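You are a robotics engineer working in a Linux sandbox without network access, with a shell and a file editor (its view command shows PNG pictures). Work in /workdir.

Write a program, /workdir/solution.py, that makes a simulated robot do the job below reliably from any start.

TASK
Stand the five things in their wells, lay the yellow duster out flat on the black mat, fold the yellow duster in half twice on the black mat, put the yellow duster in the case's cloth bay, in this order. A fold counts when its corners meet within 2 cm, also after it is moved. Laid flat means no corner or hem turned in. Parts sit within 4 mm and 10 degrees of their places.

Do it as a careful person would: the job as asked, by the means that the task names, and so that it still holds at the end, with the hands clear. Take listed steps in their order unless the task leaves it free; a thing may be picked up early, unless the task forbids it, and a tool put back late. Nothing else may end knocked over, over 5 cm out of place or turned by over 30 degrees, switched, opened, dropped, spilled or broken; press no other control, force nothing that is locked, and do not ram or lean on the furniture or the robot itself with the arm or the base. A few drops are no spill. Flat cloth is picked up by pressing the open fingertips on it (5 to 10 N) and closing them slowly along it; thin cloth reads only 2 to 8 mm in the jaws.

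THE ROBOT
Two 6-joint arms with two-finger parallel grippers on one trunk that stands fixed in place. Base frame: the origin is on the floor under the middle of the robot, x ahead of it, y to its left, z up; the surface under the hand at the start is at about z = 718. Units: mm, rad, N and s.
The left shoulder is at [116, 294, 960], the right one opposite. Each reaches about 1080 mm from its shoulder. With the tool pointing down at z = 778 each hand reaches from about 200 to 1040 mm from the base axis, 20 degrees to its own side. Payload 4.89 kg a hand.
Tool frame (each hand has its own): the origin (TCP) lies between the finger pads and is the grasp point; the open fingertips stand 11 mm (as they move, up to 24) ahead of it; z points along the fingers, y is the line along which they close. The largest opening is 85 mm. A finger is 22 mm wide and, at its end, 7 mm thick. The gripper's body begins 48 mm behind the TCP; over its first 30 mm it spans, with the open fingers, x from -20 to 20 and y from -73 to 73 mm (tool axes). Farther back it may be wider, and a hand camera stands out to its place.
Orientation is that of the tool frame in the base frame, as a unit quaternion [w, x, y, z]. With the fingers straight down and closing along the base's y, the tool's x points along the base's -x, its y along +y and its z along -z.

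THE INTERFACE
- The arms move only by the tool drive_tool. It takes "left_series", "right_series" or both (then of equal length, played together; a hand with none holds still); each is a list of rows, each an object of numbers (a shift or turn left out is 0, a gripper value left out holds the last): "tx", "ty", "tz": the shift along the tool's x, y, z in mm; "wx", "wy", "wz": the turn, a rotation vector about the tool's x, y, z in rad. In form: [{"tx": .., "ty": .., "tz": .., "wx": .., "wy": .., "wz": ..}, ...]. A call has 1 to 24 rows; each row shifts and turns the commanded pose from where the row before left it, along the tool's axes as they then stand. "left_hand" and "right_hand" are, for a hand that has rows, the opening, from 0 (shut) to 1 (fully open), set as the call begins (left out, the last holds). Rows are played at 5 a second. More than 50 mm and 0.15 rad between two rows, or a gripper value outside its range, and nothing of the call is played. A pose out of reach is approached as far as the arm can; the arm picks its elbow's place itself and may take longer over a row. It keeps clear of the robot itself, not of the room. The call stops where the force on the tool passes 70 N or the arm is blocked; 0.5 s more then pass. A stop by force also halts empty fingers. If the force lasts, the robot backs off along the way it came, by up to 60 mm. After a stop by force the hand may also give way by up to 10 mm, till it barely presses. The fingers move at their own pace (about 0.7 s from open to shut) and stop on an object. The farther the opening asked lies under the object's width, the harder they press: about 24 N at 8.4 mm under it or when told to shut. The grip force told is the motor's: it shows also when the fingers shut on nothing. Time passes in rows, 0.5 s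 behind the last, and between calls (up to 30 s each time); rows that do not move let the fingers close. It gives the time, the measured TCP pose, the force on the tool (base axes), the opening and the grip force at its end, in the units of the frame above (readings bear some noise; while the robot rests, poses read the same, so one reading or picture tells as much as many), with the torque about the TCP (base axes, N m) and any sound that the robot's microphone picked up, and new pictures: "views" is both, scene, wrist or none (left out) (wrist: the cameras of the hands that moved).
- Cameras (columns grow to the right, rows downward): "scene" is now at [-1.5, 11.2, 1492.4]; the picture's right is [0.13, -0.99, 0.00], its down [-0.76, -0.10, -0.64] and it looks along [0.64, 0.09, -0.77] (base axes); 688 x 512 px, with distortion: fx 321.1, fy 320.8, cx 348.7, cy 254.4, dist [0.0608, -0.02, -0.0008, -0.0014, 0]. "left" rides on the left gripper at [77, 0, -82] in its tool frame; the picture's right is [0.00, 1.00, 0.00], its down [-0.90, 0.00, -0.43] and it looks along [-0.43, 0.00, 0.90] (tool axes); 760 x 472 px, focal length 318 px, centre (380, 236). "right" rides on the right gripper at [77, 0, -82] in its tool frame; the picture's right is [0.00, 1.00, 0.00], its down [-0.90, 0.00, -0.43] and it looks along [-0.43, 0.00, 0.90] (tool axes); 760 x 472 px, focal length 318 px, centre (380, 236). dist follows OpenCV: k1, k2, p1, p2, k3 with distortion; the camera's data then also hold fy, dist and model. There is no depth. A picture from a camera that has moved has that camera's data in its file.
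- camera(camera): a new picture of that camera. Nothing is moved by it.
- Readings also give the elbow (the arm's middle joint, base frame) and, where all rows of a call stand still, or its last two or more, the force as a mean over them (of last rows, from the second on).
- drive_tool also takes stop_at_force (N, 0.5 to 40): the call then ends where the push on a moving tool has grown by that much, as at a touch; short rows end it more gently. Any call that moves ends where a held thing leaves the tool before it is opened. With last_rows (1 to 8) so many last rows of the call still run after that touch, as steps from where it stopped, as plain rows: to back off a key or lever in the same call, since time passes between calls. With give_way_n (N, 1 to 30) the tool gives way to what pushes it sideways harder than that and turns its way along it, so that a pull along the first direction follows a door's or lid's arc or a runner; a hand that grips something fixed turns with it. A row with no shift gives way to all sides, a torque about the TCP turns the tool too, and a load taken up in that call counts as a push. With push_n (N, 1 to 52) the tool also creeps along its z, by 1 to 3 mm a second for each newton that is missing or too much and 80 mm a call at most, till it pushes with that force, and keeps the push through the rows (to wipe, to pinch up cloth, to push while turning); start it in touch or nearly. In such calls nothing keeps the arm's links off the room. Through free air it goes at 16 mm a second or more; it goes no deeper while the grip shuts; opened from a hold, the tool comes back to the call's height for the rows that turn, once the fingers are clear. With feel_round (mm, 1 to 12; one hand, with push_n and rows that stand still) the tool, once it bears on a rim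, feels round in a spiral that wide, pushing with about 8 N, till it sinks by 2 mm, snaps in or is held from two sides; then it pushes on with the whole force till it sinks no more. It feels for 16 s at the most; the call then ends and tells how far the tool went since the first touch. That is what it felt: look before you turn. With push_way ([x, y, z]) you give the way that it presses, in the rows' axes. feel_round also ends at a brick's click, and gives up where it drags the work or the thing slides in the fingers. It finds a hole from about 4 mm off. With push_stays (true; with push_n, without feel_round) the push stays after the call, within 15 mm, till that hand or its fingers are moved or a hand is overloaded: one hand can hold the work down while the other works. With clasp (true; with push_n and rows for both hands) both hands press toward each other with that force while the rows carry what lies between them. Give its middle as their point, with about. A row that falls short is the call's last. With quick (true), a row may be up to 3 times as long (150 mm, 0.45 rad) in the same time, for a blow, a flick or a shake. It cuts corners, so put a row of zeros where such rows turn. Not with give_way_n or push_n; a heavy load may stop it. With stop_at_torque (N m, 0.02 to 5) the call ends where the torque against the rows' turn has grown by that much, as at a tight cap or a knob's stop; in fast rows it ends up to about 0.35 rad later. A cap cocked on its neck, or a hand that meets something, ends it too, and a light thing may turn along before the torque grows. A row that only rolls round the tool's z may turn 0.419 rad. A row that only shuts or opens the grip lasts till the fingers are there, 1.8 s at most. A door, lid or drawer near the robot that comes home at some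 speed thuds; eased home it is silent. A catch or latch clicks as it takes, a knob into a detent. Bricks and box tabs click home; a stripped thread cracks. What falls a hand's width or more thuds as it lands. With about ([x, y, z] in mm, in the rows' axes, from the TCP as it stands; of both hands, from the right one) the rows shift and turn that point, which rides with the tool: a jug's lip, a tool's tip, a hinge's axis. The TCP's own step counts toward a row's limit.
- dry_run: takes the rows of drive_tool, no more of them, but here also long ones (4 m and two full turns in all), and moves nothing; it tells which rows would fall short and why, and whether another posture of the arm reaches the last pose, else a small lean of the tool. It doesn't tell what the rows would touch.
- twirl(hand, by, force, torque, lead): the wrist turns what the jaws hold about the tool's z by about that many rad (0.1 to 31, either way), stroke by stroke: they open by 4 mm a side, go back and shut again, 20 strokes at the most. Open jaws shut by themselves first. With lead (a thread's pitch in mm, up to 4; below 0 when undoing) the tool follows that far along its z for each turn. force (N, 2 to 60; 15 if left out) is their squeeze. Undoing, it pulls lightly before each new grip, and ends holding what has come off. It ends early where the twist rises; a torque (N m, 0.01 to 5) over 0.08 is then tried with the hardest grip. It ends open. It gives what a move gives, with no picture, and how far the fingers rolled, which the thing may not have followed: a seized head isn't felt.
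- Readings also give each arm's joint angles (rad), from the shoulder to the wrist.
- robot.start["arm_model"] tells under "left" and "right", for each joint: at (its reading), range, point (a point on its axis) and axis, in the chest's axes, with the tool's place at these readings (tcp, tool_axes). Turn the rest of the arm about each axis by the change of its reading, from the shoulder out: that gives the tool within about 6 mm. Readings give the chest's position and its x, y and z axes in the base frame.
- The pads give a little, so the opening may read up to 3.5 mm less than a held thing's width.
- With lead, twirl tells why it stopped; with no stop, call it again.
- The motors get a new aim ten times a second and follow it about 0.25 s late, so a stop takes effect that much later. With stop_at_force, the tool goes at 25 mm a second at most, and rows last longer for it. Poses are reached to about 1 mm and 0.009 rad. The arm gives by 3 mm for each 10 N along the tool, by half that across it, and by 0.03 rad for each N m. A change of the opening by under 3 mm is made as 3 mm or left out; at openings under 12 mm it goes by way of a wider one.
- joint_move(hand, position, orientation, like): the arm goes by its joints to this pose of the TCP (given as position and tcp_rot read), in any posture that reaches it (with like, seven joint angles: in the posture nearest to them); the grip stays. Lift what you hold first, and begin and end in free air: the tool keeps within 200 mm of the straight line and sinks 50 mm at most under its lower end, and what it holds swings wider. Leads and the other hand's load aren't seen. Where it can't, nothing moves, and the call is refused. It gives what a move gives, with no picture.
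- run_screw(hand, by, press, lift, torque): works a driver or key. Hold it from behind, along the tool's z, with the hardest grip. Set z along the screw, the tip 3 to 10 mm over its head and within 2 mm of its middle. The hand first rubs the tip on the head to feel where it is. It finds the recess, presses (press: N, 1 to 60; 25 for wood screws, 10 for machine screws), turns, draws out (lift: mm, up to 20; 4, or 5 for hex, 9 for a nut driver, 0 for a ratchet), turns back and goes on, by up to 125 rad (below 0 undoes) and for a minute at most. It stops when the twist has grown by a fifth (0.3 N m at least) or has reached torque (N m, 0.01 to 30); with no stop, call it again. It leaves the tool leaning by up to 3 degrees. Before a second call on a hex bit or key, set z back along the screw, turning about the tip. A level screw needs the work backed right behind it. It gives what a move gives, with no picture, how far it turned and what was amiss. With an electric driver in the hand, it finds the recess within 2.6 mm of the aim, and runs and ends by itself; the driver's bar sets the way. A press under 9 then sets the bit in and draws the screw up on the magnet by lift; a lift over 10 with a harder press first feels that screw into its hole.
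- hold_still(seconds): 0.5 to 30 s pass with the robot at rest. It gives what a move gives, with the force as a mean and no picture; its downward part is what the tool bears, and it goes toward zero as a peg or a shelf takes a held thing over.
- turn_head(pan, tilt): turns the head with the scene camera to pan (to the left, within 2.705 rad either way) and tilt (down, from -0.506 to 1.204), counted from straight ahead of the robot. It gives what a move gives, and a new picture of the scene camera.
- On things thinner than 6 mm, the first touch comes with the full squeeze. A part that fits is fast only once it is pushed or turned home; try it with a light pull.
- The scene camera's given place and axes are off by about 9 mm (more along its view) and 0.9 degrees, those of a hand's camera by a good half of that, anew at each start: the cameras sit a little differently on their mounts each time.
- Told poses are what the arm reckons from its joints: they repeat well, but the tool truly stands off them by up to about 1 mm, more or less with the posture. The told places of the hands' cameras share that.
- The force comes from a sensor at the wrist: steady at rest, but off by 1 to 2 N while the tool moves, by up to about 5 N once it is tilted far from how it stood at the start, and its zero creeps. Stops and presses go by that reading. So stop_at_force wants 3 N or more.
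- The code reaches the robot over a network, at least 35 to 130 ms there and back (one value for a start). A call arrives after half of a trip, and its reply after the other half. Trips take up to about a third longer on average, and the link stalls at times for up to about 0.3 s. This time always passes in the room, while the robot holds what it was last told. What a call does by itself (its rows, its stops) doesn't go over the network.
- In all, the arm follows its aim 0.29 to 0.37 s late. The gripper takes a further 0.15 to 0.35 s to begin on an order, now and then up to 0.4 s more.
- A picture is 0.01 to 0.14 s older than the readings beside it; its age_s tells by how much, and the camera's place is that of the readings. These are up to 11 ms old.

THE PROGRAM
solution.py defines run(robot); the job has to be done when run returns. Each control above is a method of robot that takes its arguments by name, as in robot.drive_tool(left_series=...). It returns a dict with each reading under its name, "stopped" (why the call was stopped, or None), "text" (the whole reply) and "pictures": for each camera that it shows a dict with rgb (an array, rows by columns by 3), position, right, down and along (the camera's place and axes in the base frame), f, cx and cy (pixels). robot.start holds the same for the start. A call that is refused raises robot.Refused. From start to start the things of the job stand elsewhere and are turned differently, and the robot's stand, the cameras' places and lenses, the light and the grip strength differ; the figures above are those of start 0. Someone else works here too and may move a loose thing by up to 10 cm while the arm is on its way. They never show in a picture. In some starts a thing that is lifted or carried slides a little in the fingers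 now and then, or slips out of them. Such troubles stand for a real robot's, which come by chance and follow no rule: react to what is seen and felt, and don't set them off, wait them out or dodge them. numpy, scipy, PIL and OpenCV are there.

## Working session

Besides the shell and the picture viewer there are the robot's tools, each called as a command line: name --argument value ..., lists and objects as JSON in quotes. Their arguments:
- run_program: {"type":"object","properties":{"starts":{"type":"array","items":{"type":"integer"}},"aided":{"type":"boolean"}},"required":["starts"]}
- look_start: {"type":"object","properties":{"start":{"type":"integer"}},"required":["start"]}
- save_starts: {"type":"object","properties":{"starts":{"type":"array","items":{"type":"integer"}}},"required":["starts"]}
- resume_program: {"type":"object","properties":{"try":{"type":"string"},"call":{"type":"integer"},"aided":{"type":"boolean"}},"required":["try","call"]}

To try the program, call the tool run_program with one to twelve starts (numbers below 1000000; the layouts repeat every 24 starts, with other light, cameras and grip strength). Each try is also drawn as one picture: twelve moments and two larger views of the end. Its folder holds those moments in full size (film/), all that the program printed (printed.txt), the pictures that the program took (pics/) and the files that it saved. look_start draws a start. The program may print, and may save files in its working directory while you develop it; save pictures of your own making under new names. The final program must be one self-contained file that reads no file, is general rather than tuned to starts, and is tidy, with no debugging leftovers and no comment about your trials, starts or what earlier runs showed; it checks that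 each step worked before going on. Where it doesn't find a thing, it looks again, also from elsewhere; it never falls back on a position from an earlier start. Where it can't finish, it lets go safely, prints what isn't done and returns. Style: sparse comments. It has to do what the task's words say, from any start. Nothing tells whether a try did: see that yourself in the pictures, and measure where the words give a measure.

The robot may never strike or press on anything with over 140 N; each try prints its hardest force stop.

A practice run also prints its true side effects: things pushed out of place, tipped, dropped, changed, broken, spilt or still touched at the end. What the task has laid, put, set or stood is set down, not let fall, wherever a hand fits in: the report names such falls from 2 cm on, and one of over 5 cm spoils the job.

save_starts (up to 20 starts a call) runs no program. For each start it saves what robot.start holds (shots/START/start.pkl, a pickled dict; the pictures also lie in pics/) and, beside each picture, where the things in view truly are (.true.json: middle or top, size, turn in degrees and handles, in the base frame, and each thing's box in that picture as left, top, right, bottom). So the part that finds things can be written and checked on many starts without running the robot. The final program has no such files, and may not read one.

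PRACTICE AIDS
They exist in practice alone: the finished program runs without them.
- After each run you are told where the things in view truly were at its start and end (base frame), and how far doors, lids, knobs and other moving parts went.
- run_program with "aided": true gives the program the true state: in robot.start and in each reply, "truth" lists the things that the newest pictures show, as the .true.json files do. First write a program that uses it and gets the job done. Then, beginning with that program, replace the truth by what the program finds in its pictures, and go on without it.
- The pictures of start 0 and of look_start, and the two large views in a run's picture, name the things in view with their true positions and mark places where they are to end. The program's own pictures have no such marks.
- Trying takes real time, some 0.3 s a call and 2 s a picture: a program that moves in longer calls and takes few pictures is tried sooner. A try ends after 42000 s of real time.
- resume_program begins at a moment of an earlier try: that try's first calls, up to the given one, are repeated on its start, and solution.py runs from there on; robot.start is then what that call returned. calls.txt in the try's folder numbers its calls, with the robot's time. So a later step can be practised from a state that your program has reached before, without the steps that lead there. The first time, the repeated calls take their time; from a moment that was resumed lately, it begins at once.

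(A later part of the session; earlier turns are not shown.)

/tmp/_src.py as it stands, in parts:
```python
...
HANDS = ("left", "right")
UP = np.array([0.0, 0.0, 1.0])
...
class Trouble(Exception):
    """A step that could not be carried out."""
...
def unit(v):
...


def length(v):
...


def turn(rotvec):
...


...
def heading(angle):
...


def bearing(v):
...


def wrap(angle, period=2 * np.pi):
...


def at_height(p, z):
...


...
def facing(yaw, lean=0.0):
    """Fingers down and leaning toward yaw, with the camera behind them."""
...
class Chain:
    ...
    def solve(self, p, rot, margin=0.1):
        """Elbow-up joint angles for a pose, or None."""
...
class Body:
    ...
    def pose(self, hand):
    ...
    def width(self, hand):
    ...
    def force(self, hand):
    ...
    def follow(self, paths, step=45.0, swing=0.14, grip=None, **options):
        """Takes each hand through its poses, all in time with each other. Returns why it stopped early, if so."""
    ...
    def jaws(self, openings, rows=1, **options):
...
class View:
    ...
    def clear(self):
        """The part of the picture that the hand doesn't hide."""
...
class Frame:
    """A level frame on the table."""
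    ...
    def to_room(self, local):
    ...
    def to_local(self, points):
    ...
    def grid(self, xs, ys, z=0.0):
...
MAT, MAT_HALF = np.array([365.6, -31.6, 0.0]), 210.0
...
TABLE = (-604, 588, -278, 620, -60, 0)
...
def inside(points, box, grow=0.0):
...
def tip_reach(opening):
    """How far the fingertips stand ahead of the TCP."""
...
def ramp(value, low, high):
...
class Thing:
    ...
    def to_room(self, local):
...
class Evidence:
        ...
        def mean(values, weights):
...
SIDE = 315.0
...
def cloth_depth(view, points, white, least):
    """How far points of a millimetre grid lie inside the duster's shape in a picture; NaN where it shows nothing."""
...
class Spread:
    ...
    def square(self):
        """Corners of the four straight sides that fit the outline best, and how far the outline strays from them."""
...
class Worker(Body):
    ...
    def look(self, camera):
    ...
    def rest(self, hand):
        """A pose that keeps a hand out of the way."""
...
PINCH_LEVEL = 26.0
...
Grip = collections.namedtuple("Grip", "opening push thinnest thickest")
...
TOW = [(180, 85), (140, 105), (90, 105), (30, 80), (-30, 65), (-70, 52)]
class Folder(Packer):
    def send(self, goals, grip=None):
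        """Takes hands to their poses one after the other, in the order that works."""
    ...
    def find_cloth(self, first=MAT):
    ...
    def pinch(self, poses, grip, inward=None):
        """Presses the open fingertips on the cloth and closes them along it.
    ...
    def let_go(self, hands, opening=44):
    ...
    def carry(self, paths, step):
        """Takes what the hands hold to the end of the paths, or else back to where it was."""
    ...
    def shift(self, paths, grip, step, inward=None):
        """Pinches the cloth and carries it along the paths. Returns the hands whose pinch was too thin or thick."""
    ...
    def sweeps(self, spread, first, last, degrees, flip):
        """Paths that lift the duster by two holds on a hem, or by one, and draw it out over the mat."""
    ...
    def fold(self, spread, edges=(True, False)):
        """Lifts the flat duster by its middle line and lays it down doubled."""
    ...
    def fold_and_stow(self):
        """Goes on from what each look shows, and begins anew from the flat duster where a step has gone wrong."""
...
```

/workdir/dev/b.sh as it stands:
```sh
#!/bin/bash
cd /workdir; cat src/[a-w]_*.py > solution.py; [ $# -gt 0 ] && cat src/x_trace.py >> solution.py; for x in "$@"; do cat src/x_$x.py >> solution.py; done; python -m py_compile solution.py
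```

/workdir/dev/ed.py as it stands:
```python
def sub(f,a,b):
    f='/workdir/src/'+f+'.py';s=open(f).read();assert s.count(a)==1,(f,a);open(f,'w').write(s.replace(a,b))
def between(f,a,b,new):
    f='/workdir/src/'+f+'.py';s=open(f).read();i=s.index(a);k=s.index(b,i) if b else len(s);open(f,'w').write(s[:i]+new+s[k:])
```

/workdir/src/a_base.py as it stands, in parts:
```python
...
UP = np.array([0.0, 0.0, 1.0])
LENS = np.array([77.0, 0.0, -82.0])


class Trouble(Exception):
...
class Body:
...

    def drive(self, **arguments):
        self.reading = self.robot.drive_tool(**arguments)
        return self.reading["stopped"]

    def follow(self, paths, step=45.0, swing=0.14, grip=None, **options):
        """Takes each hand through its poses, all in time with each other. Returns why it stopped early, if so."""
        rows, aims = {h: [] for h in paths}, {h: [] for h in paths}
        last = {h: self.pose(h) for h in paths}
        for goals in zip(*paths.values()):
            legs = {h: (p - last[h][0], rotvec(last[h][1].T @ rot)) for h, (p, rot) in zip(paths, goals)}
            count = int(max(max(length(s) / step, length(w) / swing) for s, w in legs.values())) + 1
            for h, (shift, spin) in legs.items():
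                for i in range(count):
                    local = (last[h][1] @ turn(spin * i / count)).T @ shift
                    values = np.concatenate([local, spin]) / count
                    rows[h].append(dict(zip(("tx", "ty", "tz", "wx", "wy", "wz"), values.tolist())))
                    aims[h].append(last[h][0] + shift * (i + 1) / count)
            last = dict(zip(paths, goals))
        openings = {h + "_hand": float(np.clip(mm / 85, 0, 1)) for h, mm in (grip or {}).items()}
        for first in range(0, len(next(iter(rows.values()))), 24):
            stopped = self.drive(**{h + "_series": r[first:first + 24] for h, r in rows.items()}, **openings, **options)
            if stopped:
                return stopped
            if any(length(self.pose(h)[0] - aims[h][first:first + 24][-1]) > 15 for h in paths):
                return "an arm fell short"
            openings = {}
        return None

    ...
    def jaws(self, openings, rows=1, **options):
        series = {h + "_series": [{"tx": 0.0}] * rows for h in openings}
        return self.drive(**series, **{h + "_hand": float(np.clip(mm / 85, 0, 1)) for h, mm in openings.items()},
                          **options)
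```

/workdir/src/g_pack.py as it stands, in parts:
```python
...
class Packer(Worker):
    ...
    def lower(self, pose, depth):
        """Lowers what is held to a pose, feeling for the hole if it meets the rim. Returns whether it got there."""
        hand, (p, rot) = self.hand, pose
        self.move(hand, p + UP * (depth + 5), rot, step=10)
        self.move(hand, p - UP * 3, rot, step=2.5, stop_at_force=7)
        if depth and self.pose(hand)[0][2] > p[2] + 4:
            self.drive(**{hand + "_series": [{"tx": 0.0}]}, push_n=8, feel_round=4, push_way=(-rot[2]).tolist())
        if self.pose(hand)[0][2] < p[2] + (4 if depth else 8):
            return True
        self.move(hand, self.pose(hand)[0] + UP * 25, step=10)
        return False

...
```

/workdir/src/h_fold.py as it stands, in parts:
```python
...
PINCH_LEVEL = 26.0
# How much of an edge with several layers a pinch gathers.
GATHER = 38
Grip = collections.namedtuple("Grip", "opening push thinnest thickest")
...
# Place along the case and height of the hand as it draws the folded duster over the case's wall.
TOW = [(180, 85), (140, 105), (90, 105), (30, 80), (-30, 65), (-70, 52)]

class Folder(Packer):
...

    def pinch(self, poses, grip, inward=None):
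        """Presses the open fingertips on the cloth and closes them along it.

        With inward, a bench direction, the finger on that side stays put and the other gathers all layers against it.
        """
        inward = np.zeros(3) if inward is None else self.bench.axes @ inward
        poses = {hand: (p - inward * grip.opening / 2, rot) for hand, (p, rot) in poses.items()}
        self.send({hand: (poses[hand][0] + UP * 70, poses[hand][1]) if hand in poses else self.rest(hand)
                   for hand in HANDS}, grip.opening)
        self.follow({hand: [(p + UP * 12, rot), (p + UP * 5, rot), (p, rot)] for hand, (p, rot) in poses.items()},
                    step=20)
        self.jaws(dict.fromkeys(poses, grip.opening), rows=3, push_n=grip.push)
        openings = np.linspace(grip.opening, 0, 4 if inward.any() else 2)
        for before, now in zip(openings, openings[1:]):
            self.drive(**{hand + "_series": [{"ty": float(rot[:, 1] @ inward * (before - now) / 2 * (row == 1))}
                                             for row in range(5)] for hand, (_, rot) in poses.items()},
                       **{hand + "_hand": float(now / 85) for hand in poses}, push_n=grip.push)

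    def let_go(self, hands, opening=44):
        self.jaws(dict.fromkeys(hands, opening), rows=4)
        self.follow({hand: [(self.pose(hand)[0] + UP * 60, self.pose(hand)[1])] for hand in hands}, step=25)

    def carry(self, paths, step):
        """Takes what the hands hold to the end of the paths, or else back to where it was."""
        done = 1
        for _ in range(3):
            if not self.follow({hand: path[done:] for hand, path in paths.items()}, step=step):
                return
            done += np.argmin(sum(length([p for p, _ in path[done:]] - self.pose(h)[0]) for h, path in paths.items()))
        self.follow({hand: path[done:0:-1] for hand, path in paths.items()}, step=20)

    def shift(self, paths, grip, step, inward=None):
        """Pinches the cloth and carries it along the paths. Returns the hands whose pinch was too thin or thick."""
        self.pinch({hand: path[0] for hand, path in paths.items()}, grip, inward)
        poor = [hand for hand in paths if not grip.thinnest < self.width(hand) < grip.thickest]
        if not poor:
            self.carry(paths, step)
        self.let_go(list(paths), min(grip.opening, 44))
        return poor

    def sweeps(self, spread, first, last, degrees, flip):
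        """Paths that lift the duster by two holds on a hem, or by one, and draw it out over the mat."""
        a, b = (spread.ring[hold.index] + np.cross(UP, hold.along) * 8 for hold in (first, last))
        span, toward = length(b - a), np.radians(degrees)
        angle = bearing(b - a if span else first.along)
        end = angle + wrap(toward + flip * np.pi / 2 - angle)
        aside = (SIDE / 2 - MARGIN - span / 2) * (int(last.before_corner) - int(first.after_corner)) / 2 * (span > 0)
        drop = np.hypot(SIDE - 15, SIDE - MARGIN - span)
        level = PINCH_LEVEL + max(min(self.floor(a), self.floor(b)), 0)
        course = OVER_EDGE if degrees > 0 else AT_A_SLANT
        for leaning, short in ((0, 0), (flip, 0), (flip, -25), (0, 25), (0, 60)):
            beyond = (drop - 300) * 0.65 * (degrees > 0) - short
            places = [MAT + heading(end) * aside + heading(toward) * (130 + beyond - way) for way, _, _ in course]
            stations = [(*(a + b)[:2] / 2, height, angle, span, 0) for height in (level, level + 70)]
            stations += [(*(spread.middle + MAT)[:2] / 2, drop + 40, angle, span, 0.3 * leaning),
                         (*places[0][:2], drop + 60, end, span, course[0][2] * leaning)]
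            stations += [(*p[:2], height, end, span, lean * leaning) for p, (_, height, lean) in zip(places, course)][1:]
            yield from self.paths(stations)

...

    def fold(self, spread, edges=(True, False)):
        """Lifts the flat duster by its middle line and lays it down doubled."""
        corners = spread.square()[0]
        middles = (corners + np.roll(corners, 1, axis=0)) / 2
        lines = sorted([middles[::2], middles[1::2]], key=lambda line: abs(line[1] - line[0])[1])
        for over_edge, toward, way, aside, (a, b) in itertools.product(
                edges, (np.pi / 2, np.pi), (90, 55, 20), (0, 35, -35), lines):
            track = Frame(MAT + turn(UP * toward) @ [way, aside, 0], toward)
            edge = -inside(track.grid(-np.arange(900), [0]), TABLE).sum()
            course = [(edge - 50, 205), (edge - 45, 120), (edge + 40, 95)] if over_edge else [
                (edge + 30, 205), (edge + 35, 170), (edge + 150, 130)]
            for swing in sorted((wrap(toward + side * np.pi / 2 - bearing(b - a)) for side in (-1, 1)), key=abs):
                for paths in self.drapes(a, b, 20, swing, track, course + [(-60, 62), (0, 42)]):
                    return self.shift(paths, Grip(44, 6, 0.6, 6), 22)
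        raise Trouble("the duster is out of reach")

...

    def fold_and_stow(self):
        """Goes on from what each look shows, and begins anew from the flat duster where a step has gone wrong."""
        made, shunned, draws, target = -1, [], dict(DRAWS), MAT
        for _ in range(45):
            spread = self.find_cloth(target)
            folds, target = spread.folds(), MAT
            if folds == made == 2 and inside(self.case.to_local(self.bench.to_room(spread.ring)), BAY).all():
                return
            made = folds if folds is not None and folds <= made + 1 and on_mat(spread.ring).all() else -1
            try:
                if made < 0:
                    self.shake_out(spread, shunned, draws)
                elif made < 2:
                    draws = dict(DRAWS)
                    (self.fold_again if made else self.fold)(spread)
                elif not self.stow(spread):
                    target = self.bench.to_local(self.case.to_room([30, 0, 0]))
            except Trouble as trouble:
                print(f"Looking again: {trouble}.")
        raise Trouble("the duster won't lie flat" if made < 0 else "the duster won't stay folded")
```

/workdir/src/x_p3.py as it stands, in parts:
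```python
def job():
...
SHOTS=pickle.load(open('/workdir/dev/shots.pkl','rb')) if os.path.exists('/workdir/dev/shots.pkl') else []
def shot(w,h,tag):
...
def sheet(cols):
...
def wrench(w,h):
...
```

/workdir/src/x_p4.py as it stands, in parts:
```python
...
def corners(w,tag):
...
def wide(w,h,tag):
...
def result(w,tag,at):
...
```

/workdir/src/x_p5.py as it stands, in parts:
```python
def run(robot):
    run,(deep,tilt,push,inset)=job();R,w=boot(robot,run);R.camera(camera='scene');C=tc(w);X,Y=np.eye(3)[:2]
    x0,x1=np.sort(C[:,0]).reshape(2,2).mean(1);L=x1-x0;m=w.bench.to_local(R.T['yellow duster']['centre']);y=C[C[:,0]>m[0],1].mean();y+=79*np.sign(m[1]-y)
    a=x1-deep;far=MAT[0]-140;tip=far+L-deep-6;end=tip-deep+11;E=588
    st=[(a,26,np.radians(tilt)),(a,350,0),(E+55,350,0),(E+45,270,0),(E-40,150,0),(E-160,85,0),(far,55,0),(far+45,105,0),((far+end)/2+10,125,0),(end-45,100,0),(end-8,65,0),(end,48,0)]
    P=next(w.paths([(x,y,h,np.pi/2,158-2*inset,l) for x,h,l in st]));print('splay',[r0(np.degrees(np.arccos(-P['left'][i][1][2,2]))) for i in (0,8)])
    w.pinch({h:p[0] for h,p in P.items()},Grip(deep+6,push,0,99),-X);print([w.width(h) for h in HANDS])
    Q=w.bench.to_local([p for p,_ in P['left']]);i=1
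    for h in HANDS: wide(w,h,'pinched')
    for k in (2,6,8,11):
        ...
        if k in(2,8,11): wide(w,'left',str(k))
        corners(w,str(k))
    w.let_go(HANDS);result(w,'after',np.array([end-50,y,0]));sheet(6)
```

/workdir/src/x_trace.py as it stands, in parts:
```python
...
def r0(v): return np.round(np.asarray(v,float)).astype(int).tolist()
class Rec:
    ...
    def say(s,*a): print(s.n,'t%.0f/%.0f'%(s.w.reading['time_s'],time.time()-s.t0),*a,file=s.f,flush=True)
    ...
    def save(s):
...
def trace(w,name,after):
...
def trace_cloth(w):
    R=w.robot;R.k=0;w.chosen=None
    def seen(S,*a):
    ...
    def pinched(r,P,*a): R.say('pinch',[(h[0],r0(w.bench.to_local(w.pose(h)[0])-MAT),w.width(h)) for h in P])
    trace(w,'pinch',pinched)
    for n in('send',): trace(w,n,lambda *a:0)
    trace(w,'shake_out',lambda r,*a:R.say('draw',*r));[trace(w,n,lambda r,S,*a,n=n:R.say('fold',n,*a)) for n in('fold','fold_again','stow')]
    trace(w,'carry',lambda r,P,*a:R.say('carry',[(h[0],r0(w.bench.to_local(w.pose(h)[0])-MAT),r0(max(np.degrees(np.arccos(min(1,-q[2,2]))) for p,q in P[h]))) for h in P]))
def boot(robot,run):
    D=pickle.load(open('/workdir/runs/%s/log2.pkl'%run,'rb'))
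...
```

View /workdir/dev/m1.png

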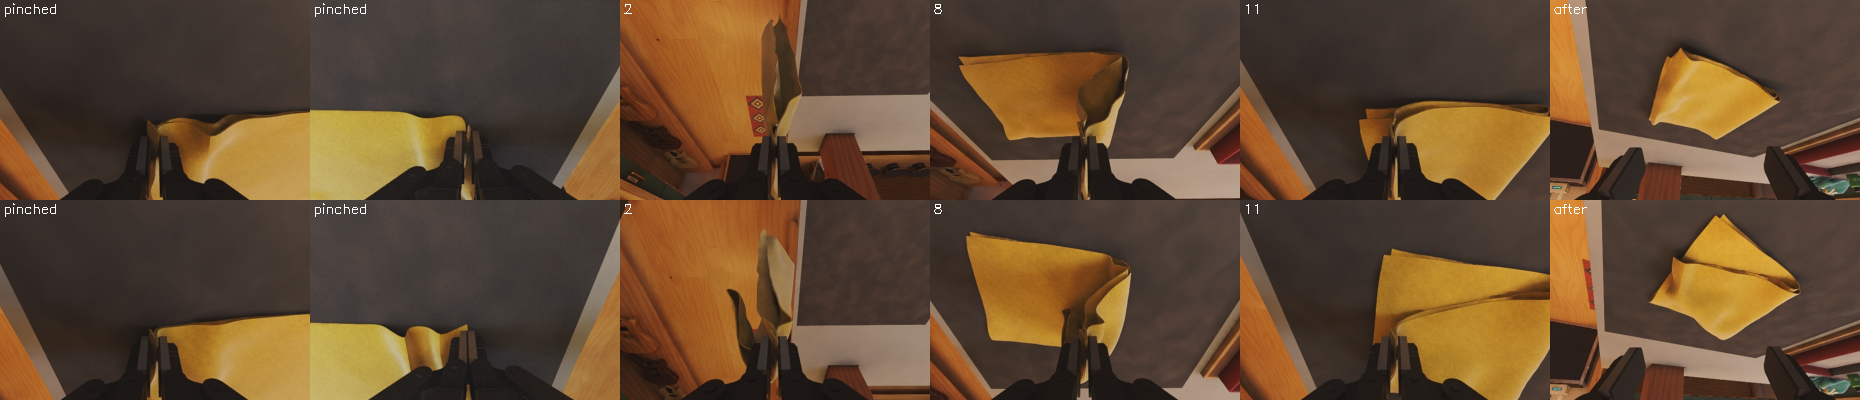

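```bash
cd /workdir && python - <<'E'
exec(open('dev/ed.py').read())
sub('a_base','''    def drive(self, **arguments):''','''    def wrench(self, hand):
        return np.array([self.reading[hand + "_force"], self.reading[hand + "_ft_torque"]])

    def drive(self, **arguments):''')
between('h_fold','    def pinch(self','    def let_go(','''    def pinch(self, poses, grip, inward=None):
        """Presses the open fingertips on the cloth and closes them along it; with inward, it gathers an edge."""
        inward = np.zeros(3) if inward is None else self.bench.axes @ inward
        poses = {hand: (p - inward * grip.opening / 2, rot) for hand, (p, rot) in poses.items()}
        self.send({hand: (poses[hand][0] + UP * 70, poses[hand][1]) if hand in poses else self.rest(hand)
                   for hand in HANDS}, grip.opening)
        self.follow({hand: [(p + UP * 12, rot), (p + UP * 5, rot)] + [(p, rot)] * 4 for hand, (p, rot) in poses.items()},
                    step=20)
        free = {hand: self.wrench(hand) for hand in poses}
        self.jaws(dict.fromkeys(poses, grip.opening), rows=3, push_n=grip.push)
        if inward.any():
            self.gather(free, grip, inward)
        else:
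            self.jaws(dict.fromkeys(poses, 0), rows=5, push_n=grip.push)

    def gather(self, free, grip, inward):
        """One finger pins all layers while the other pushes their edge to it, so the hand tips to keep both down."""
        axis = np.cross(inward, UP)
        openings = [grip.opening] * 3 + list(np.linspace(grip.opening, 13, 5)) + [0]
        for before, now in zip(openings, openings[1:]):
            orders = {}
            for hand in free:
                rot, (force, torque) = self.pose(hand)[1], self.wrench(hand) - free[hand]
                lever = (1000 * torque - np.cross(rot[:, 2] * tip_reach(before), force)) @ axis / max(force[2], 3)
                tip = 0.014 * np.clip(lever / (before / 2 + 3.5), -1, 1) + 1.5 / (max(now, 13) + 7) - 1.5 / (before + 7)
                self.robot.bal.append((hand[0], round(lever / (before / 2 + 3.5), 1), round(np.degrees(rot[:, 2] @ inward), 1), round(force[2])))
                step = np.append(rot.T @ inward * (before - now) / 2, rot.T @ axis * tip)
                orders[hand + "_series"] = [STILL, dict(zip(ROW, step.tolist()))] + [STILL] * 3
                orders[hand + "_hand"] = float(now / 85)
            self.drive(**orders, push_n=grip.push)

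''')
sub('a_base','''LENS = np.array([77.0, 0.0, -82.0])
''','''LENS = np.array([77.0, 0.0, -82.0])
ROW, STILL = ("tx", "ty", "tz", "wx", "wy", "wz"), {"tx": 0.0}
''')
sub('a_base','''dict(zip(("tx", "ty", "tz", "wx", "wy", "wz"), values.tolist()))''','dict(zip(ROW, values.tolist()))')
sub('a_base','''[{"tx": 0.0}] * rows''','[STILL] * rows')
sub('g_pack','''[{"tx": 0.0}]''','[STILL]')
sub('x_trace',"s.T={};","s.T={};s.bal=[];")
sub('x_p5',"print([w.width(h) for h in HANDS])","print([w.width(h) for h in HANDS]);[print(h,*['%.1f@%.1f/%d'%b[1:] for b in R.bal if b[0]==h]) for h in 'lr']")
sub('x_p5',"        corners(w,str(k))","        if k==8: corners(w,str(k))")
sub('x_p5',"wide(w,h,'pinched')","shot(w,h,'pinched');SHOTS[-1]=cv2.resize(SHOTS[-1][:129],(310,200))")
E
dev/b.sh p3 p4 p5; rm -f dev/shots.pkl; cat > dev/which <<'E'
037_start1008 38,2,12,23
037_start1008 30,2.5,12,16
E
```

```text
(no output)
```

resume_program --try "037_start1008" --call 233 --aided true

```text
start 1008: the program ran to its end; ended at 636 s after 35 calls; force stops 0; side effects: none; picture: runs/046_start1008/film.png
truly, at the start (base frame, mm): brass slide middle [732.0, 296.0, 764.0], turned -53.0 degrees; fret paste tin middle [839.0, 545.0, 754.0], turned -25.0 degrees; pocket tuner middle [684.0, 355.0, 757.0], turned -10.0 degrees; gloss cleaner bottle middle [836.0, 437.0, 776.0], turned -57.0 degrees; string oil bottle middle [755.0, 453.0, 768.0], turned 154.0 degrees; yellow duster middle [658.0, 19.0, 739.0], its own corners [[586.0, -24.0, 723.0], [665.0, 39.0, 723.0], [799.0, 54.0, 723.0], [643.0, -82.0, 723.0]], 31% lying open; black mat top [631.0, 11.0, 722.0], turned 49.0 degrees; case's cloth bay top [895.0, 266.0, 739.0], turned -131.0 degrees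; coiled lead middle [940.0, -381.0, 1132.0], turned -41.0 degrees
truly, at the end (base frame, mm): brass slide middle [981.0, 383.0, 776.0], turned -5.0 degrees; fret paste tin middle [1028.0, 436.0, 766.0], turned -5.0 degrees; pocket tuner middle [956.0, 456.0, 769.0], turned 49.0 degrees; gloss cleaner bottle middle [1087.0, 388.0, 788.0], turned -78.0 degrees; string oil bottle middle [1041.0, 335.0, 780.0], turned 145.0 degrees; yellow duster middle [607.0, -49.0, 727.0], its own corners [[512.0, -53.0, 724.0], [500.0, -63.0, 723.0], [499.0, -63.0, 724.0], [507.0, -42.0, 723.0]], 25% lying open; black mat top [631.0, 11.0, 722.0], turned 49.0 degrees; case's cloth bay top [895.0, 266.0, 739.0], turned -131.0 degrees
037_start1008 38,2,12,23
splay [12, 24]
[6.9, 7.3]
l 0.3@2.1/13 0.2@2.5/13 0.1@2.4/12 0.1@2.4/12 0.1@2.6/12 0.3@3.3/12 0.1@4.2/12 0.5@5.8/12
r -0.9@2.1/14 -0.7@1.7/11 -0.2@1.3/12 0.5@1.2/11 -0.2@1.6/12 -0.3@1.9/13 -0.1@2.1/12 0.5@3.4/12
8 [[125, -48, 2], [-6, -45, 98], [-3, -49, 103], [121, -59, 2]] 163.4
after [[126, -48, 3], [141, -51, 2], [142, -52, 3], [121, -59, 2]] 22.5
```

resume_program --try "037_start1008" --call 233 --aided true

```text
start 1008: the program ran to its end; ended at 642 s after 35 calls; force stops 0; side effects: none; picture: runs/047_start1008/film.png
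truly, at the start (base frame, mm): brass slide middle [732.0, 296.0, 764.0], turned -53.0 degrees; fret paste tin middle [839.0, 545.0, 754.0], turned -25.0 degrees; pocket tuner middle [684.0, 355.0, 757.0], turned -10.0 degrees; gloss cleaner bottle middle [836.0, 437.0, 776.0], turned -57.0 degrees; string oil bottle middle [755.0, 453.0, 768.0], turned 154.0 degrees; yellow duster middle [658.0, 19.0, 739.0], its own corners [[586.0, -24.0, 723.0], [665.0, 39.0, 723.0], [799.0, 54.0, 723.0], [643.0, -82.0, 723.0]], 31% lying open; black mat top [631.0, 11.0, 722.0], turned 49.0 degrees; case's cloth bay top [895.0, 266.0, 739.0], turned -131.0 degrees; coiled lead middle [940.0, -381.0, 1132.0], turned -41.0 degrees
truly, at the end (base frame, mm): brass slide middle [981.0, 383.0, 776.0], turned -5.0 degrees; fret paste tin middle [1028.0, 436.0, 766.0], turned -5.0 degrees; pocket tuner middle [956.0, 456.0, 769.0], turned 49.0 degrees; gloss cleaner bottle middle [1087.0, 388.0, 788.0], turned -78.0 degrees; string oil bottle middle [1041.0, 335.0, 780.0], turned 145.0 degrees; yellow duster middle [629.0, -74.0, 732.0], its own corners [[560.0, -123.0, 725.0], [680.0, -86.0, 731.0], [498.0, -69.0, 723.0], [516.0, -71.0, 728.0]], 29% lying open; black mat top [631.0, 11.0, 722.0], turned 49.0 degrees; case's cloth bay top [895.0, 266.0, 739.0], turned -131.0 degrees
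037_start1008 30,2.5,12,16
splay [6, 11]
[2.3, 5.3]
l -0.3@2.3/13 0.3@1.9/11 -0.2@2.2/11 -0.2@2.2/10 -0.1@2.0/12 0.6@2.5/10 -0.6@3.4/10 0.5@4.1/12
r -1.3@2.2/12 -0.5@1.7/13 -0.2@1.6/12 0.1@1.6/12 -0.5@1.7/11 0.4@1.8/12 0.6@2.3/11 -0.0@3.6/9
8 [[145, 35, 6], [-24, 95, 26], [0, -53, 99], [136, -31, 13]] 205.0
after [[147, 34, 4], [41, 100, 10], [147, -48, 2], [137, -33, 7]] 183.0
```

View /workdir/dev/m1.png

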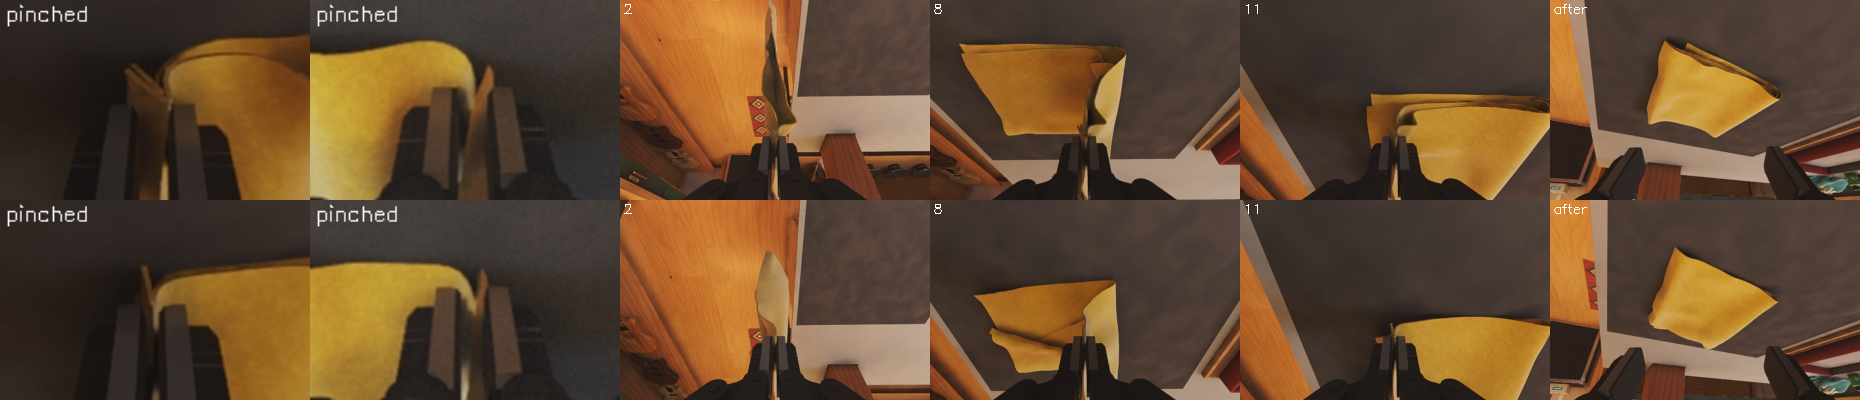

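```bash
cd /workdir; tail -2 runs/046_start1008/calls.txt; cat > src/x_p6.py <<'E'
def run(robot):
    run,(deep,tilt,push,tow)=job();R,w=boot(robot,run);S=w.find_cloth();corners(w,'before');X,Y=np.eye(3)[:2];h='left'
    C=S.square()[0];k=np.argmin((C+np.roll(C,-1,axis=0))[:,0]);a,b=C[k],C[(k+1)%4];inward=np.cross(UP,unit(b-a))
    st=[(a+b)/2+inward*deep+UP*26]+[np.array([x,0,z]) for x,z in tow or TOW]
    P=[(w.bench.to_room(p),turn(w.bench.axes@np.cross(inward,UP)*np.radians(tilt))@facing(w.bench.yaw+np.pi/2)) for p in st]
    w.pinch({h:P[0]},Grip(deep+6 if tilt else 40,push,0,99),inward if tilt else None);print(w.width(h),*['%.1f@%.1f'%b[1:3] for b in R.bal]);wide(w,h,'pinched');corners(w,'pinched')
    for part in (P[1:3],P[3:5],P[5:]):
        w.follow({h:part},step=15);wide(w,h,'tow');corners(w,'tow')
    w.let_go([h]);result(w,'after',np.array([0,0,17]));sheet(5)
E
dev/b.sh p3 p4 p6; rm -f dev/shots.pkl; cat > dev/which <<'E'
037_start1008 38,4,12,None
037_start1008 8,0,8,None
E
```

```text
267 635.7 s camera
268 635.8 s camera
```

resume_program --try "046_start1008" --call 268 --aided true

```text
start 1008: the program ran to its end; ended at 698 s after 42 calls; force stops 0; side effects: none; picture: runs/048_start1008/film.png
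truly, at the start (base frame, mm): brass slide middle [732.0, 296.0, 764.0], turned -53.0 degrees; fret paste tin middle [839.0, 545.0, 754.0], turned -25.0 degrees; pocket tuner middle [684.0, 355.0, 757.0], turned -10.0 degrees; gloss cleaner bottle middle [836.0, 437.0, 776.0], turned -57.0 degrees; string oil bottle middle [755.0, 453.0, 768.0], turned 154.0 degrees; yellow duster middle [658.0, 19.0, 739.0], its own corners [[586.0, -24.0, 723.0], [665.0, 39.0, 723.0], [799.0, 54.0, 723.0], [643.0, -82.0, 723.0]], 31% lying open; black mat top [631.0, 11.0, 722.0], turned 49.0 degrees; case's cloth bay top [895.0, 266.0, 739.0], turned -131.0 degrees; coiled lead middle [940.0, -381.0, 1132.0], turned -41.0 degrees
truly, at the end (base frame, mm): brass slide middle [981.0, 383.0, 776.0], turned -5.0 degrees; fret paste tin middle [1028.0, 436.0, 766.0], turned -5.0 degrees; pocket tuner middle [956.0, 456.0, 769.0], turned 49.0 degrees; gloss cleaner bottle middle [1087.0, 388.0, 788.0], turned -78.0 degrees; string oil bottle middle [1041.0, 335.0, 780.0], turned 145.0 degrees; yellow duster middle [905.0, 281.0, 743.0], its own corners [[805.0, 269.0, 741.0], [801.0, 270.0, 741.0], [799.0, 272.0, 745.0], [800.0, 275.0, 740.0]], 26% lying open; black mat top [631.0, 11.0, 722.0], turned 49.0 degrees; case's cloth bay top [895.0, 266.0, 739.0], turned -131.0 degrees; care case job board middle [897.0, 357.0, 728.0], turned -131.0 degrees; care case middle [941.0, 319.0, 750.0], turned -131.0 degrees
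037_start1008 38,4,12,None
before [[126, -48, 3], [141, -51, 2], [142, -52, 3], [121, -59, 2]] 22.5
7.6 -0.3@3.7 0.0@3.5 -0.2@3.6 -0.1@3.5 -0.2@3.6 0.4@4.1 1.6@5.0 0.6@6.9
pinched [[133, -45, 3], [148, -48, 2], [149, -48, 3], [129, -56, 2]] 21.2
tow [[-147, -46, 3], [-139, -50, 2], [-139, -52, 4], [-151, -56, 2]] 13.3
tow [[-234, -39, 18], [-235, -44, 21], [-228, -46, 25], [-234, -47, 17]] 11.4
tow [[-309, -38, 20], [-307, -42, 20], [-308, -44, 23], [-311, -46, 19]] 7.9
after [[-309, -38, 20], [-307, -42, 20], [-308, -45, 24], [-311, -46, 19]] 7.9
```

resume_program --try "046_start1008" --call 268 --aided true

```text
start 1008: the program ran to its end; ended at 684 s after 35 calls; force stops 0; side effects: none; picture: runs/049_start1008/film.png
truly, at the start (base frame, mm): brass slide middle [732.0, 296.0, 764.0], turned -53.0 degrees; fret paste tin middle [839.0, 545.0, 754.0], turned -25.0 degrees; pocket tuner middle [684.0, 355.0, 757.0], turned -10.0 degrees; gloss cleaner bottle middle [836.0, 437.0, 776.0], turned -57.0 degrees; string oil bottle middle [755.0, 453.0, 768.0], turned 154.0 degrees; yellow duster middle [658.0, 19.0, 739.0], its own corners [[586.0, -24.0, 723.0], [665.0, 39.0, 723.0], [799.0, 54.0, 723.0], [643.0, -82.0, 723.0]], 31% lying open; black mat top [631.0, 11.0, 722.0], turned 49.0 degrees; case's cloth bay top [895.0, 266.0, 739.0], turned -131.0 degrees; coiled lead middle [940.0, -381.0, 1132.0], turned -41.0 degrees
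truly, at the end (base frame, mm): brass slide middle [981.0, 383.0, 776.0], turned -5.0 degrees; fret paste tin middle [1028.0, 436.0, 766.0], turned -5.0 degrees; pocket tuner middle [956.0, 456.0, 769.0], turned 49.0 degrees; gloss cleaner bottle middle [1087.0, 388.0, 788.0], turned -78.0 degrees; string oil bottle middle [1041.0, 335.0, 780.0], turned 145.0 degrees; yellow duster middle [900.0, 272.0, 743.0], its own corners [[803.0, 258.0, 742.0], [794.0, 258.0, 740.0], [792.0, 259.0, 743.0], [800.0, 267.0, 740.0]], 26% lying open; black mat top [631.0, 11.0, 722.0], turned 49.0 degrees; case's cloth bay top [895.0, 266.0, 739.0], turned -131.0 degrees; care case job board middle [897.0, 357.0, 728.0], turned -131.0 degrees; care case middle [941.0, 319.0, 750.0], turned -131.0 degrees
037_start1008 8,0,8,None
before [[126, -48, 3], [141, -51, 2], [142, -52, 3], [121, -59, 2]] 22.5
11.9
pinched [[113, -47, 3], [129, -51, 2], [129, -51, 3], [109, -58, 2]] 21.6
tow [[-136, -41, 3], [-120, -46, 2], [-118, -46, 3], [-141, -52, 3]] 23.3
tow [[-225, -33, 14], [-224, -39, 12], [-219, -41, 13], [-224, -40, 15]] 10.0
tow [[-300, -33, 21], [-294, -40, 19], [-293, -42, 22], [-305, -41, 19]] 11.7
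after [[-300, -33, 21], [-294, -40, 19], [-293, -42, 22], [-305, -41, 19]] 11.7
```

View /workdir/dev/m1.png

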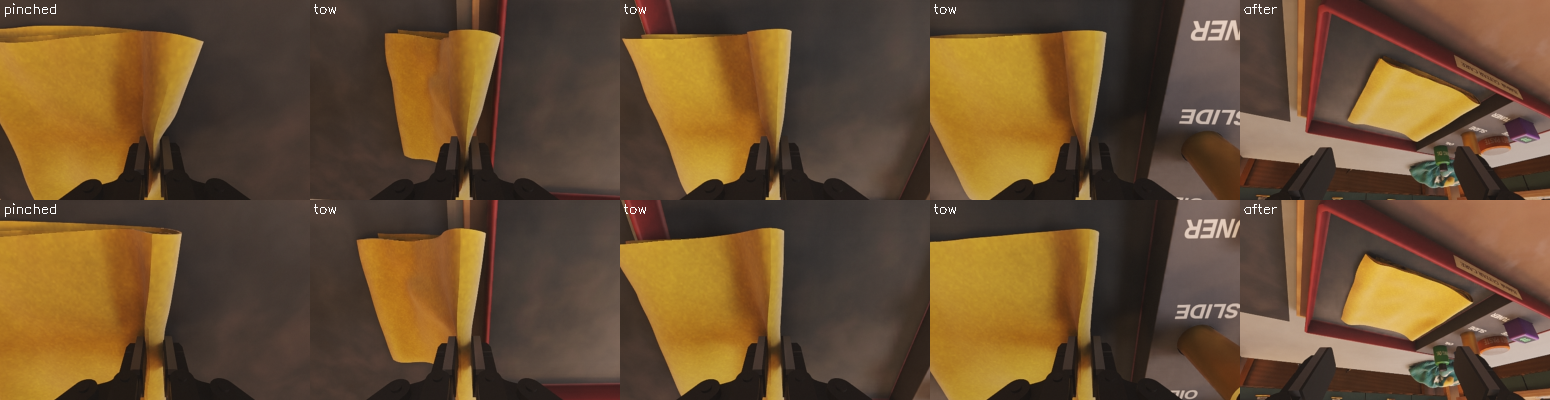

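```bash
cd /workdir; python - <<'E'
exec(open('dev/ed.py').read())
between('h_fold','    def shift(self','    def sweeps(','''    def shift(self, paths, grip, step, inward=None, aim_from=None):
        """Pinches the cloth and carries it along the paths. Returns the hands whose pinch was too thin or thick."""
        self.pinch({hand: path[0] for hand, path in paths.items()}, grip, inward)
        poor = [hand for hand in paths if not grip.thinnest < self.width(hand) < grip.thickest]
        if not poor:
            self.carry({hand: path[:aim_from] for hand, path in paths.items()}, step)
            if aim_from:
                self.carry(self.aimed({hand: path[aim_from - 1:] for hand, path in paths.items()}), step)
        self.let_go(list(paths), min(grip.opening, 44))
        return poor

    def aimed(self, paths):
        """Bends the paths so that the duster's held end comes down on the end that lies on the mat."""
        ends = {hand: self.bench.to_local(path[-1][0]) for hand, path in paths.items()}
        x, y, _ = np.mean(list(ends.values()), axis=0)
        xs, ys = np.arange(x - 70, MAT[0] + MAT_HALF), np.arange(y - 150, y + 150)
        self.jaws(dict.fromkeys(paths, 0))
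        mask = cloth_depth(self.look(self.hand), self.bench.grid(xs, ys, 3), self.white, 0.15) > 0
        hem = np.max(mask * xs, axis=1)
        rows = np.flatnonzero(hem > np.percentile(hem, 75) - 20)
        if not 135 < len(rows) < 185:
            return paths
        line, aside = np.polyfit(ys[rows[12:-12]], hem[rows[12:-12]], 1), ys[rows].mean() - y
        shifts = {hand: self.bench.axes @ [np.polyval(line, end[1] + aside) - UNROLL - end[0], aside, 0]
                  for hand, end in ends.items()}
        return {hand: [(p + shifts[hand] * min(i / 3, 1), rot) for i, (p, rot) in enumerate(path)]
                for hand, path in paths.items()}

''')
between('h_fold','    def fold(self','    def fold_and_stow(','''    def fold(self, spread):
        """Lifts the flat duster by its middle line and lays it down doubled."""
        corners = spread.square()[0]
        middles = (corners + np.roll(corners, 1, axis=0)) / 2
        lines = sorted([middles[::2], middles[1::2]], key=lambda line: abs(line[1] - line[0])[1])
        for over_edge, toward, way, aside, (a, b) in itertools.product(
                (True, False), (np.pi / 2, np.pi), (90, 55, 20), (0, 35, -35), lines):
            track = Frame(MAT + turn(UP * toward) @ [way, aside, 0], toward)
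            edge = -inside(track.grid(-np.arange(900), [0]), TABLE).sum()
            course = [(edge - 50, 205), (edge - 45, 120), (edge + 40, 95)] if over_edge else [
                (edge + 30, 205), (edge + 35, 170), (edge + 150, 130)]
            for swing in sorted((wrap(toward + side * np.pi / 2 - bearing(b - a)) for side in (-1, 1)), key=abs):
                for paths in self.drapes(a, b, 20, 0, swing, track, course + [(-60, 62), (0, 42)]):
                    return self.shift(paths, Grip(44, 6, 0.6, 6), 22)
        raise Trouble("the duster is out of reach")

    def fold_again(self, spread):
        """Lifts the halved duster by one end, draws it out toward the case and lays that end back on the other."""
        corners = spread.square()[0]
        sides = sorted(zip(corners, np.roll(corners, -1, axis=0)), key=lambda side: length(side[1] - side[0]))
        a, b = max(sides[:2], key=lambda side: (side[1] - side[0]) @ [1, 1, 0])
        inward, swing = np.cross(UP, unit(b - a)), wrap(np.pi / 2 - bearing(b - a))
        for over_edge, way, aside in itertools.product((True, False), (140, 110, 85), (0, 35, -35, 70, -70)):
            track = Frame(MAT + [-way, aside, 0], np.pi)
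            edge, end = track.origin[0] - TABLE[1], GATHER + UNROLL + 12 - SIDE
            course = [(edge - 55, 350), (edge - 45, 270), (edge + 40, 150), (edge + 160, 85)] if over_edge else [
                (edge + 20, 350), (edge + 30, 315), (edge + 160, 270), (-70, 110)]
            course += [(0, 55), (-45, 105), (end / 2 - 10, 125), (end + 45, 100), (end + 8, 65), (end, 48)]
            for paths in self.drapes(a + inward * GATHER, b + inward * GATHER, 21, 0.035, swing, track, course):
                heights = [p[2] for p, _ in paths[self.hand]]
                crest = np.flatnonzero(np.diff(heights) > 0.1)[-1] + 1
                return self.shift(paths, Grip(GATHER + 8, 12, 3.6, 20), 22, inward, crest + 1)
        raise Trouble("the duster is out of reach")

    def drapes(self, a, b, inset, lean, swing, track, course):
        """Paths that lift the line from a to b, swing it round and take it through (place, height) along a track."""
        middle, span, angle = (a + b)[:2] / 2, length(b - a) - 2 * inset, bearing(b - a)
        return self.paths([(*middle, PINCH_LEVEL, angle, span, lean), (*middle, course[0][1], angle, span, 0)]
                          + [(*track.to_room([x, 0, height]), angle + swing, span, 0) for x, height in course])

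    def stow(self, spread):
        """Draws the folded duster by its last fold into the bay."""
        corners = spread.square()[0]
        k = np.argmin((corners + np.roll(corners, -1, axis=0))[:, 0])
        a, b = corners[k], corners[(k + 1) % 4]
        inward = np.cross(UP, unit(b - a))
        start = self.bench.to_room((a + b) / 2 + inward * GATHER + UP * (PINCH_LEVEL + 4))
        places = [start] + [self.case.to_room([x, 0, height]) for x, height in TOW]
        askew = wrap(self.bench.yaw + bearing(a - b) - self.case.yaw - np.pi / 2)
        yaws = self.case.yaw + np.pi / 2 + askew * ramp(np.arange(len(places)), 3, 0)
        chain = self.chain[self.hand]
        tipping = np.cross(unit(at_height(places[-1] - chain.base, 0)), UP)
        for lean, roll in itertools.product(np.arange(0, 0.7, 0.05), (0, np.pi)):
            path = [(p, turn(tipping * lean * min(i / 4, 1)) @ turn(heading(yaw) * -0.063) @ facing(yaw + roll))
                    for i, (p, yaw) in enumerate(zip(places, yaws))]
            joints = [chain.solve(p + UP * rise, rot, margin=0.15) for p, rot in path for rise in (0, 60)]
            if all(q is not None for q in joints) and np.abs(np.diff(joints, axis=0)).max() < 2:
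                return self.shift({self.hand: path}, Grip(GATHER + 8, 12, 4.2, 30), 15, inward)
        raise Trouble("the cloth bay is out of reach")

''')
sub('h_fold','''# How much of an edge with several layers a pinch gathers.
GATHER = 38''','''# How much of an edge with several layers a pinch gathers, and how far short of its place that edge is let go.
GATHER, UNROLL = 38, 25''')
sub('h_fold','(30, 80), (-30, 65), (-70, 52)]','(35, 80), (-15, 65), (-52, 52)]')
sub('x_trace',"    trace(w,'pinch',pinched)\n","""    trace(w,'pinch',pinched)
    def gathered(r,F,*a): [R.say('carry bal',h,*['%.1f@%.1f'%b[1:3] for b in R.bal if b[0]==h[0]]) for h in F];R.bal.clear()
    trace(w,'gather',gathered)
    trace(w,'aimed',lambda r,P:R.say('carry aimed',[r0((r[h][-1][0]-P[h][-1][0])@w.bench.axes)[:2] for h in P],'yellow duster' in R.T and r0(w.bench.to_local(R.T['yellow duster']['own_corners'])-MAT)))
""")
E
cat > src/x_go.py <<'E'
def run(robot):
    run,steps=job();R,w=boot(robot,run);trace_cloth(w);S=w.find_cloth()
    for s in steps.split(): getattr(w,s)(S);S=w.find_cloth(MAT*(s!='stow'))
    R.save();print(open('trace.txt').read())
E
dev/b.sh p3 go; echo "037_start1008 'fold_again stow'" > dev/which; grep -n "tin" runs/037_start1004/trace.txt | head -8 | cut -c1-200; grep -v "found\|cloth\|carry\|draw\|pinch" runs/037_start2021/trace.txt | head -24 | cut -c1-160
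```

```text
4:16 t26/124 found tin 0.58 [96, -249, 29] tilt 26 err [-0.3, 0.0, 0.9] 0.0
7:24 t68/186 picked tin lean 17 open 78 40.2 held [4.2, 0.4, 23.1] [-11.9, 0.0]
8:26 t74/190 TROUBLE in in_hand the tin slipped from the fingers
12:38 t92/219 found tin 0.26 [229, 5, 18] tilt 6 err [88.1, 660.9, 712.0] 0.0
14:44 t120/246 found tin 0.26 [-74, -148, 39] tilt 33 err [-214.8, 507.9, 733.8] 0.0
15:50 t134/261 found tin 0.39 [-132, -62, 64] tilt 2 err [-272.5, 594.1, 757.9] 0.0
16:56 t148/275 found tin 0.32 [210, 8, 25] tilt 11 err [69.5, 664.0, 719.3] 0.0
17:62 t162/289 found tin 0.22 [-196, -135, 41] tilt 87 err [-336.6, 520.7, 735.1] 0.0
23 t66/199 picked tin lean 48 open 78 51.6 held [-14.2, -0.0, 15.8] [41.8, -0.3]
28 t79/214 in_hand [-13.7, 0.1, 15.7] [41.8, 0.0] err [0.3, -0.0, -0.2] 1
28 t79/214 well [0.0, 0.2] 0.3
30 t84/219 lowered True [0.2, -0.3, 0.6] [0.  1.2 5.5]
40 t109/241 picked oil lean 47 open 55 28.7 held [-5.5, -0.6, 23.1] [41.9, 0.1]
45 t123/256 in_hand [-5.7, -0.0, 23.0] [41.5, -0.0] err [-0.4, -0.3, -0.1] 2
45 t123/256 well [-1.0, 1.2] 0.2
47 t124/260    STOP row 6 (left hand): the force on the tool changed by as much [0.2, -0.2, -5.6] [-1.5, 0.7, 1.6] [-0.5, 1.3, -0.2]
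48 t126/266    STOP feel row 1 (left hand): it sank and bears again, or is held from [-3.0, -0.6, -17.7] [-1.4, 1.2, 1.4] [-0.2, 1.0, -0.1]
48 t131/266 lowered True [2.1, -1.2, 0.6] [-1.4  1.2  1.4]
58 t151/286 picked slide lean 24 open 50 24.1 held [9.8, -0.2, 26.7] [-23.3, 0.4]
61 t155/291 in_hand [10.1, -0.0, 26.9] [-22.7, 0.0] err [0.3, 0.4, -0.5] 1
61 t155/291 well [0.2, -0.0] 0.0
63 t160/296 lowered True [-0.2, -0.0, 0.6] [-1.9  1.1  5.2]
71 t174/311 picked tuner lean 36 open 50 24.1 held [11.7, 0.3, 23.2] [-33.5, 0.1]
72 t174/312    STOP row 4 (left hand): the held thing left the tool; the comman [-0.4, -0.2, 116.8] [-0.1, 1.3, -0.1] [0.4, 0.4, -0.3]
73 t177/313 TROUBLE in in_hand the tuner slipped from the fingers
97 t225/366 picked cleaner lean 0 open 64 36.5 held [-0.7, 0.1, 22.3] [0.0, 0.2]
100 t228/369 in_hand [-1.3, 0.0, 23.2] [0.1, 0.0] err [0.1, 0.1, -1.3] 0
102 t229/373    STOP row 4 (left hand): the force on the tool changed by as much [-0.9, 0.2, -3.6] [0.1, 0.4, 0.3] [0.8, 0.8, 0.2]
102 t231/373 lowered True [-0.4, -0.3, 1.4] [0.1 0.4 0.3]
128 t284/424 picked tuner lean 2 open 68 42.3 held [4.3, -0.2, 13.9] [57.3, -0.3]
131 t291/431 in_hand [2.9, -0.0, 15.2] [57.3, 0.0] err [-0.1, 0.2, -1.2] 90
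133 t293/434 lowered True [-0.3, 0.0, -0.8] [-1.2  0.4  4. ]
```

resume_program --try "037_start1008" --call 233 --aided true

```text
start 1008: the program ran to its end; ended at 741 s after 70 calls; force stops 0; side effects: none; picture: runs/050_start1008/film.png
truly, at the start (base frame, mm): brass slide middle [732.0, 296.0, 764.0], turned -53.0 degrees; fret paste tin middle [839.0, 545.0, 754.0], turned -25.0 degrees; pocket tuner middle [684.0, 355.0, 757.0], turned -10.0 degrees; gloss cleaner bottle middle [836.0, 437.0, 776.0], turned -57.0 degrees; string oil bottle middle [755.0, 453.0, 768.0], turned 154.0 degrees; yellow duster middle [658.0, 19.0, 739.0], its own corners [[586.0, -24.0, 723.0], [665.0, 39.0, 723.0], [799.0, 54.0, 723.0], [643.0, -82.0, 723.0]], 31% lying open; black mat top [631.0, 11.0, 722.0], turned 49.0 degrees; case's cloth bay top [895.0, 266.0, 739.0], turned -131.0 degrees; coiled lead middle [940.0, -381.0, 1132.0], turned -41.0 degrees
truly, at the end (base frame, mm): brass slide middle [981.0, 383.0, 776.0], turned -5.0 degrees; fret paste tin middle [1028.0, 436.0, 766.0], turned -5.0 degrees; pocket tuner middle [956.0, 456.0, 769.0], turned 49.0 degrees; gloss cleaner bottle middle [1087.0, 388.0, 788.0], turned -78.0 degrees; string oil bottle middle [1041.0, 335.0, 780.0], turned 145.0 degrees; yellow duster middle [884.0, 256.0, 743.0], its own corners [[780.0, 242.0, 742.0], [783.0, 248.0, 743.0], [782.0, 249.0, 745.0], [776.0, 245.0, 740.0]], 26% lying open; black mat top [631.0, 11.0, 722.0], turned 49.0 degrees; case's cloth bay top [895.0, 266.0, 739.0], turned -131.0 degrees; care case middle [941.0, 319.0, 750.0], turned -131.0 degrees; care case job board middle [897.0, 357.0, 728.0], turned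 -131.0 degrees
037_start1008 'fold_again stow'
11 t586/19 cloth 1 1 area 0.517 stray 2.9 [319, 159, 320, 159] ([[-159, -44, 2], [158, -48, 2], [157, -50, 3], [-158, -49, 3]], 0.49, 12, [5.1, 316.6])
24 t633/184 carry bal left 0.0@2.0 0.0@2.0 -0.0@2.1 -0.0@2.0 -0.1@1.9 0.2@2.4 0.1@3.4 1.2@4.8
24 t633/184 carry bal right -0.4@1.8 -0.1@1.7 -0.1@1.7 -0.1@1.7 -0.2@1.6 -0.3@1.5 -0.2@2.3 0.6@3.2
24 t633/184 pinch [('l', [123, -29, 27], 5.9), ('r', [123, 89, 27], 7.3)]
28 t653/278 carry [('l', [-11, -63, 119], 12), ('r', [-10, 61, 118], 12)]
30 t654/284 carry aimed [[10, -13], [16, -14]] [[132, -86, 4], [-10, -76, 92], [-9, -81, 97], [131, -93, 2]]
31 t657/295 carry [('l', [109, -74, 48], 11), ('r', [116, 47, 48], 11)]
33 t661/303 fold fold_again
44 t685/319 cloth 2 2 area 0.255 stray 3.3 [158, 161, 152, 161] ([[132, -86, 4], [141, -91, 2], [140, -94, 4], [131, -93, 2]], 0.25, 24, [8.1, 12.0])
56 t712/398 carry bal left -0.4@3.3 -0.6@3.4 0.3@3.0 0.2@3.0 0.5@3.5 0.5@4.3 1.3@5.7 1.3@7.5
56 t712/398 pinch [('l', [25, -8, 26], 13.2)]
58 t720/427 carry [('l', [-416, 31, 45], 4)]
60 t723/432 fold stow
70 t741/444 cloth 3 2 area 0.254 stray 3.0 [156, 160, 156, 159] ([[-273, -40, 21], [-279, -41, 22], [-279, -43, 24], [-272, -45, 19]], 0.26, 36, [5.4, 8.8])
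```

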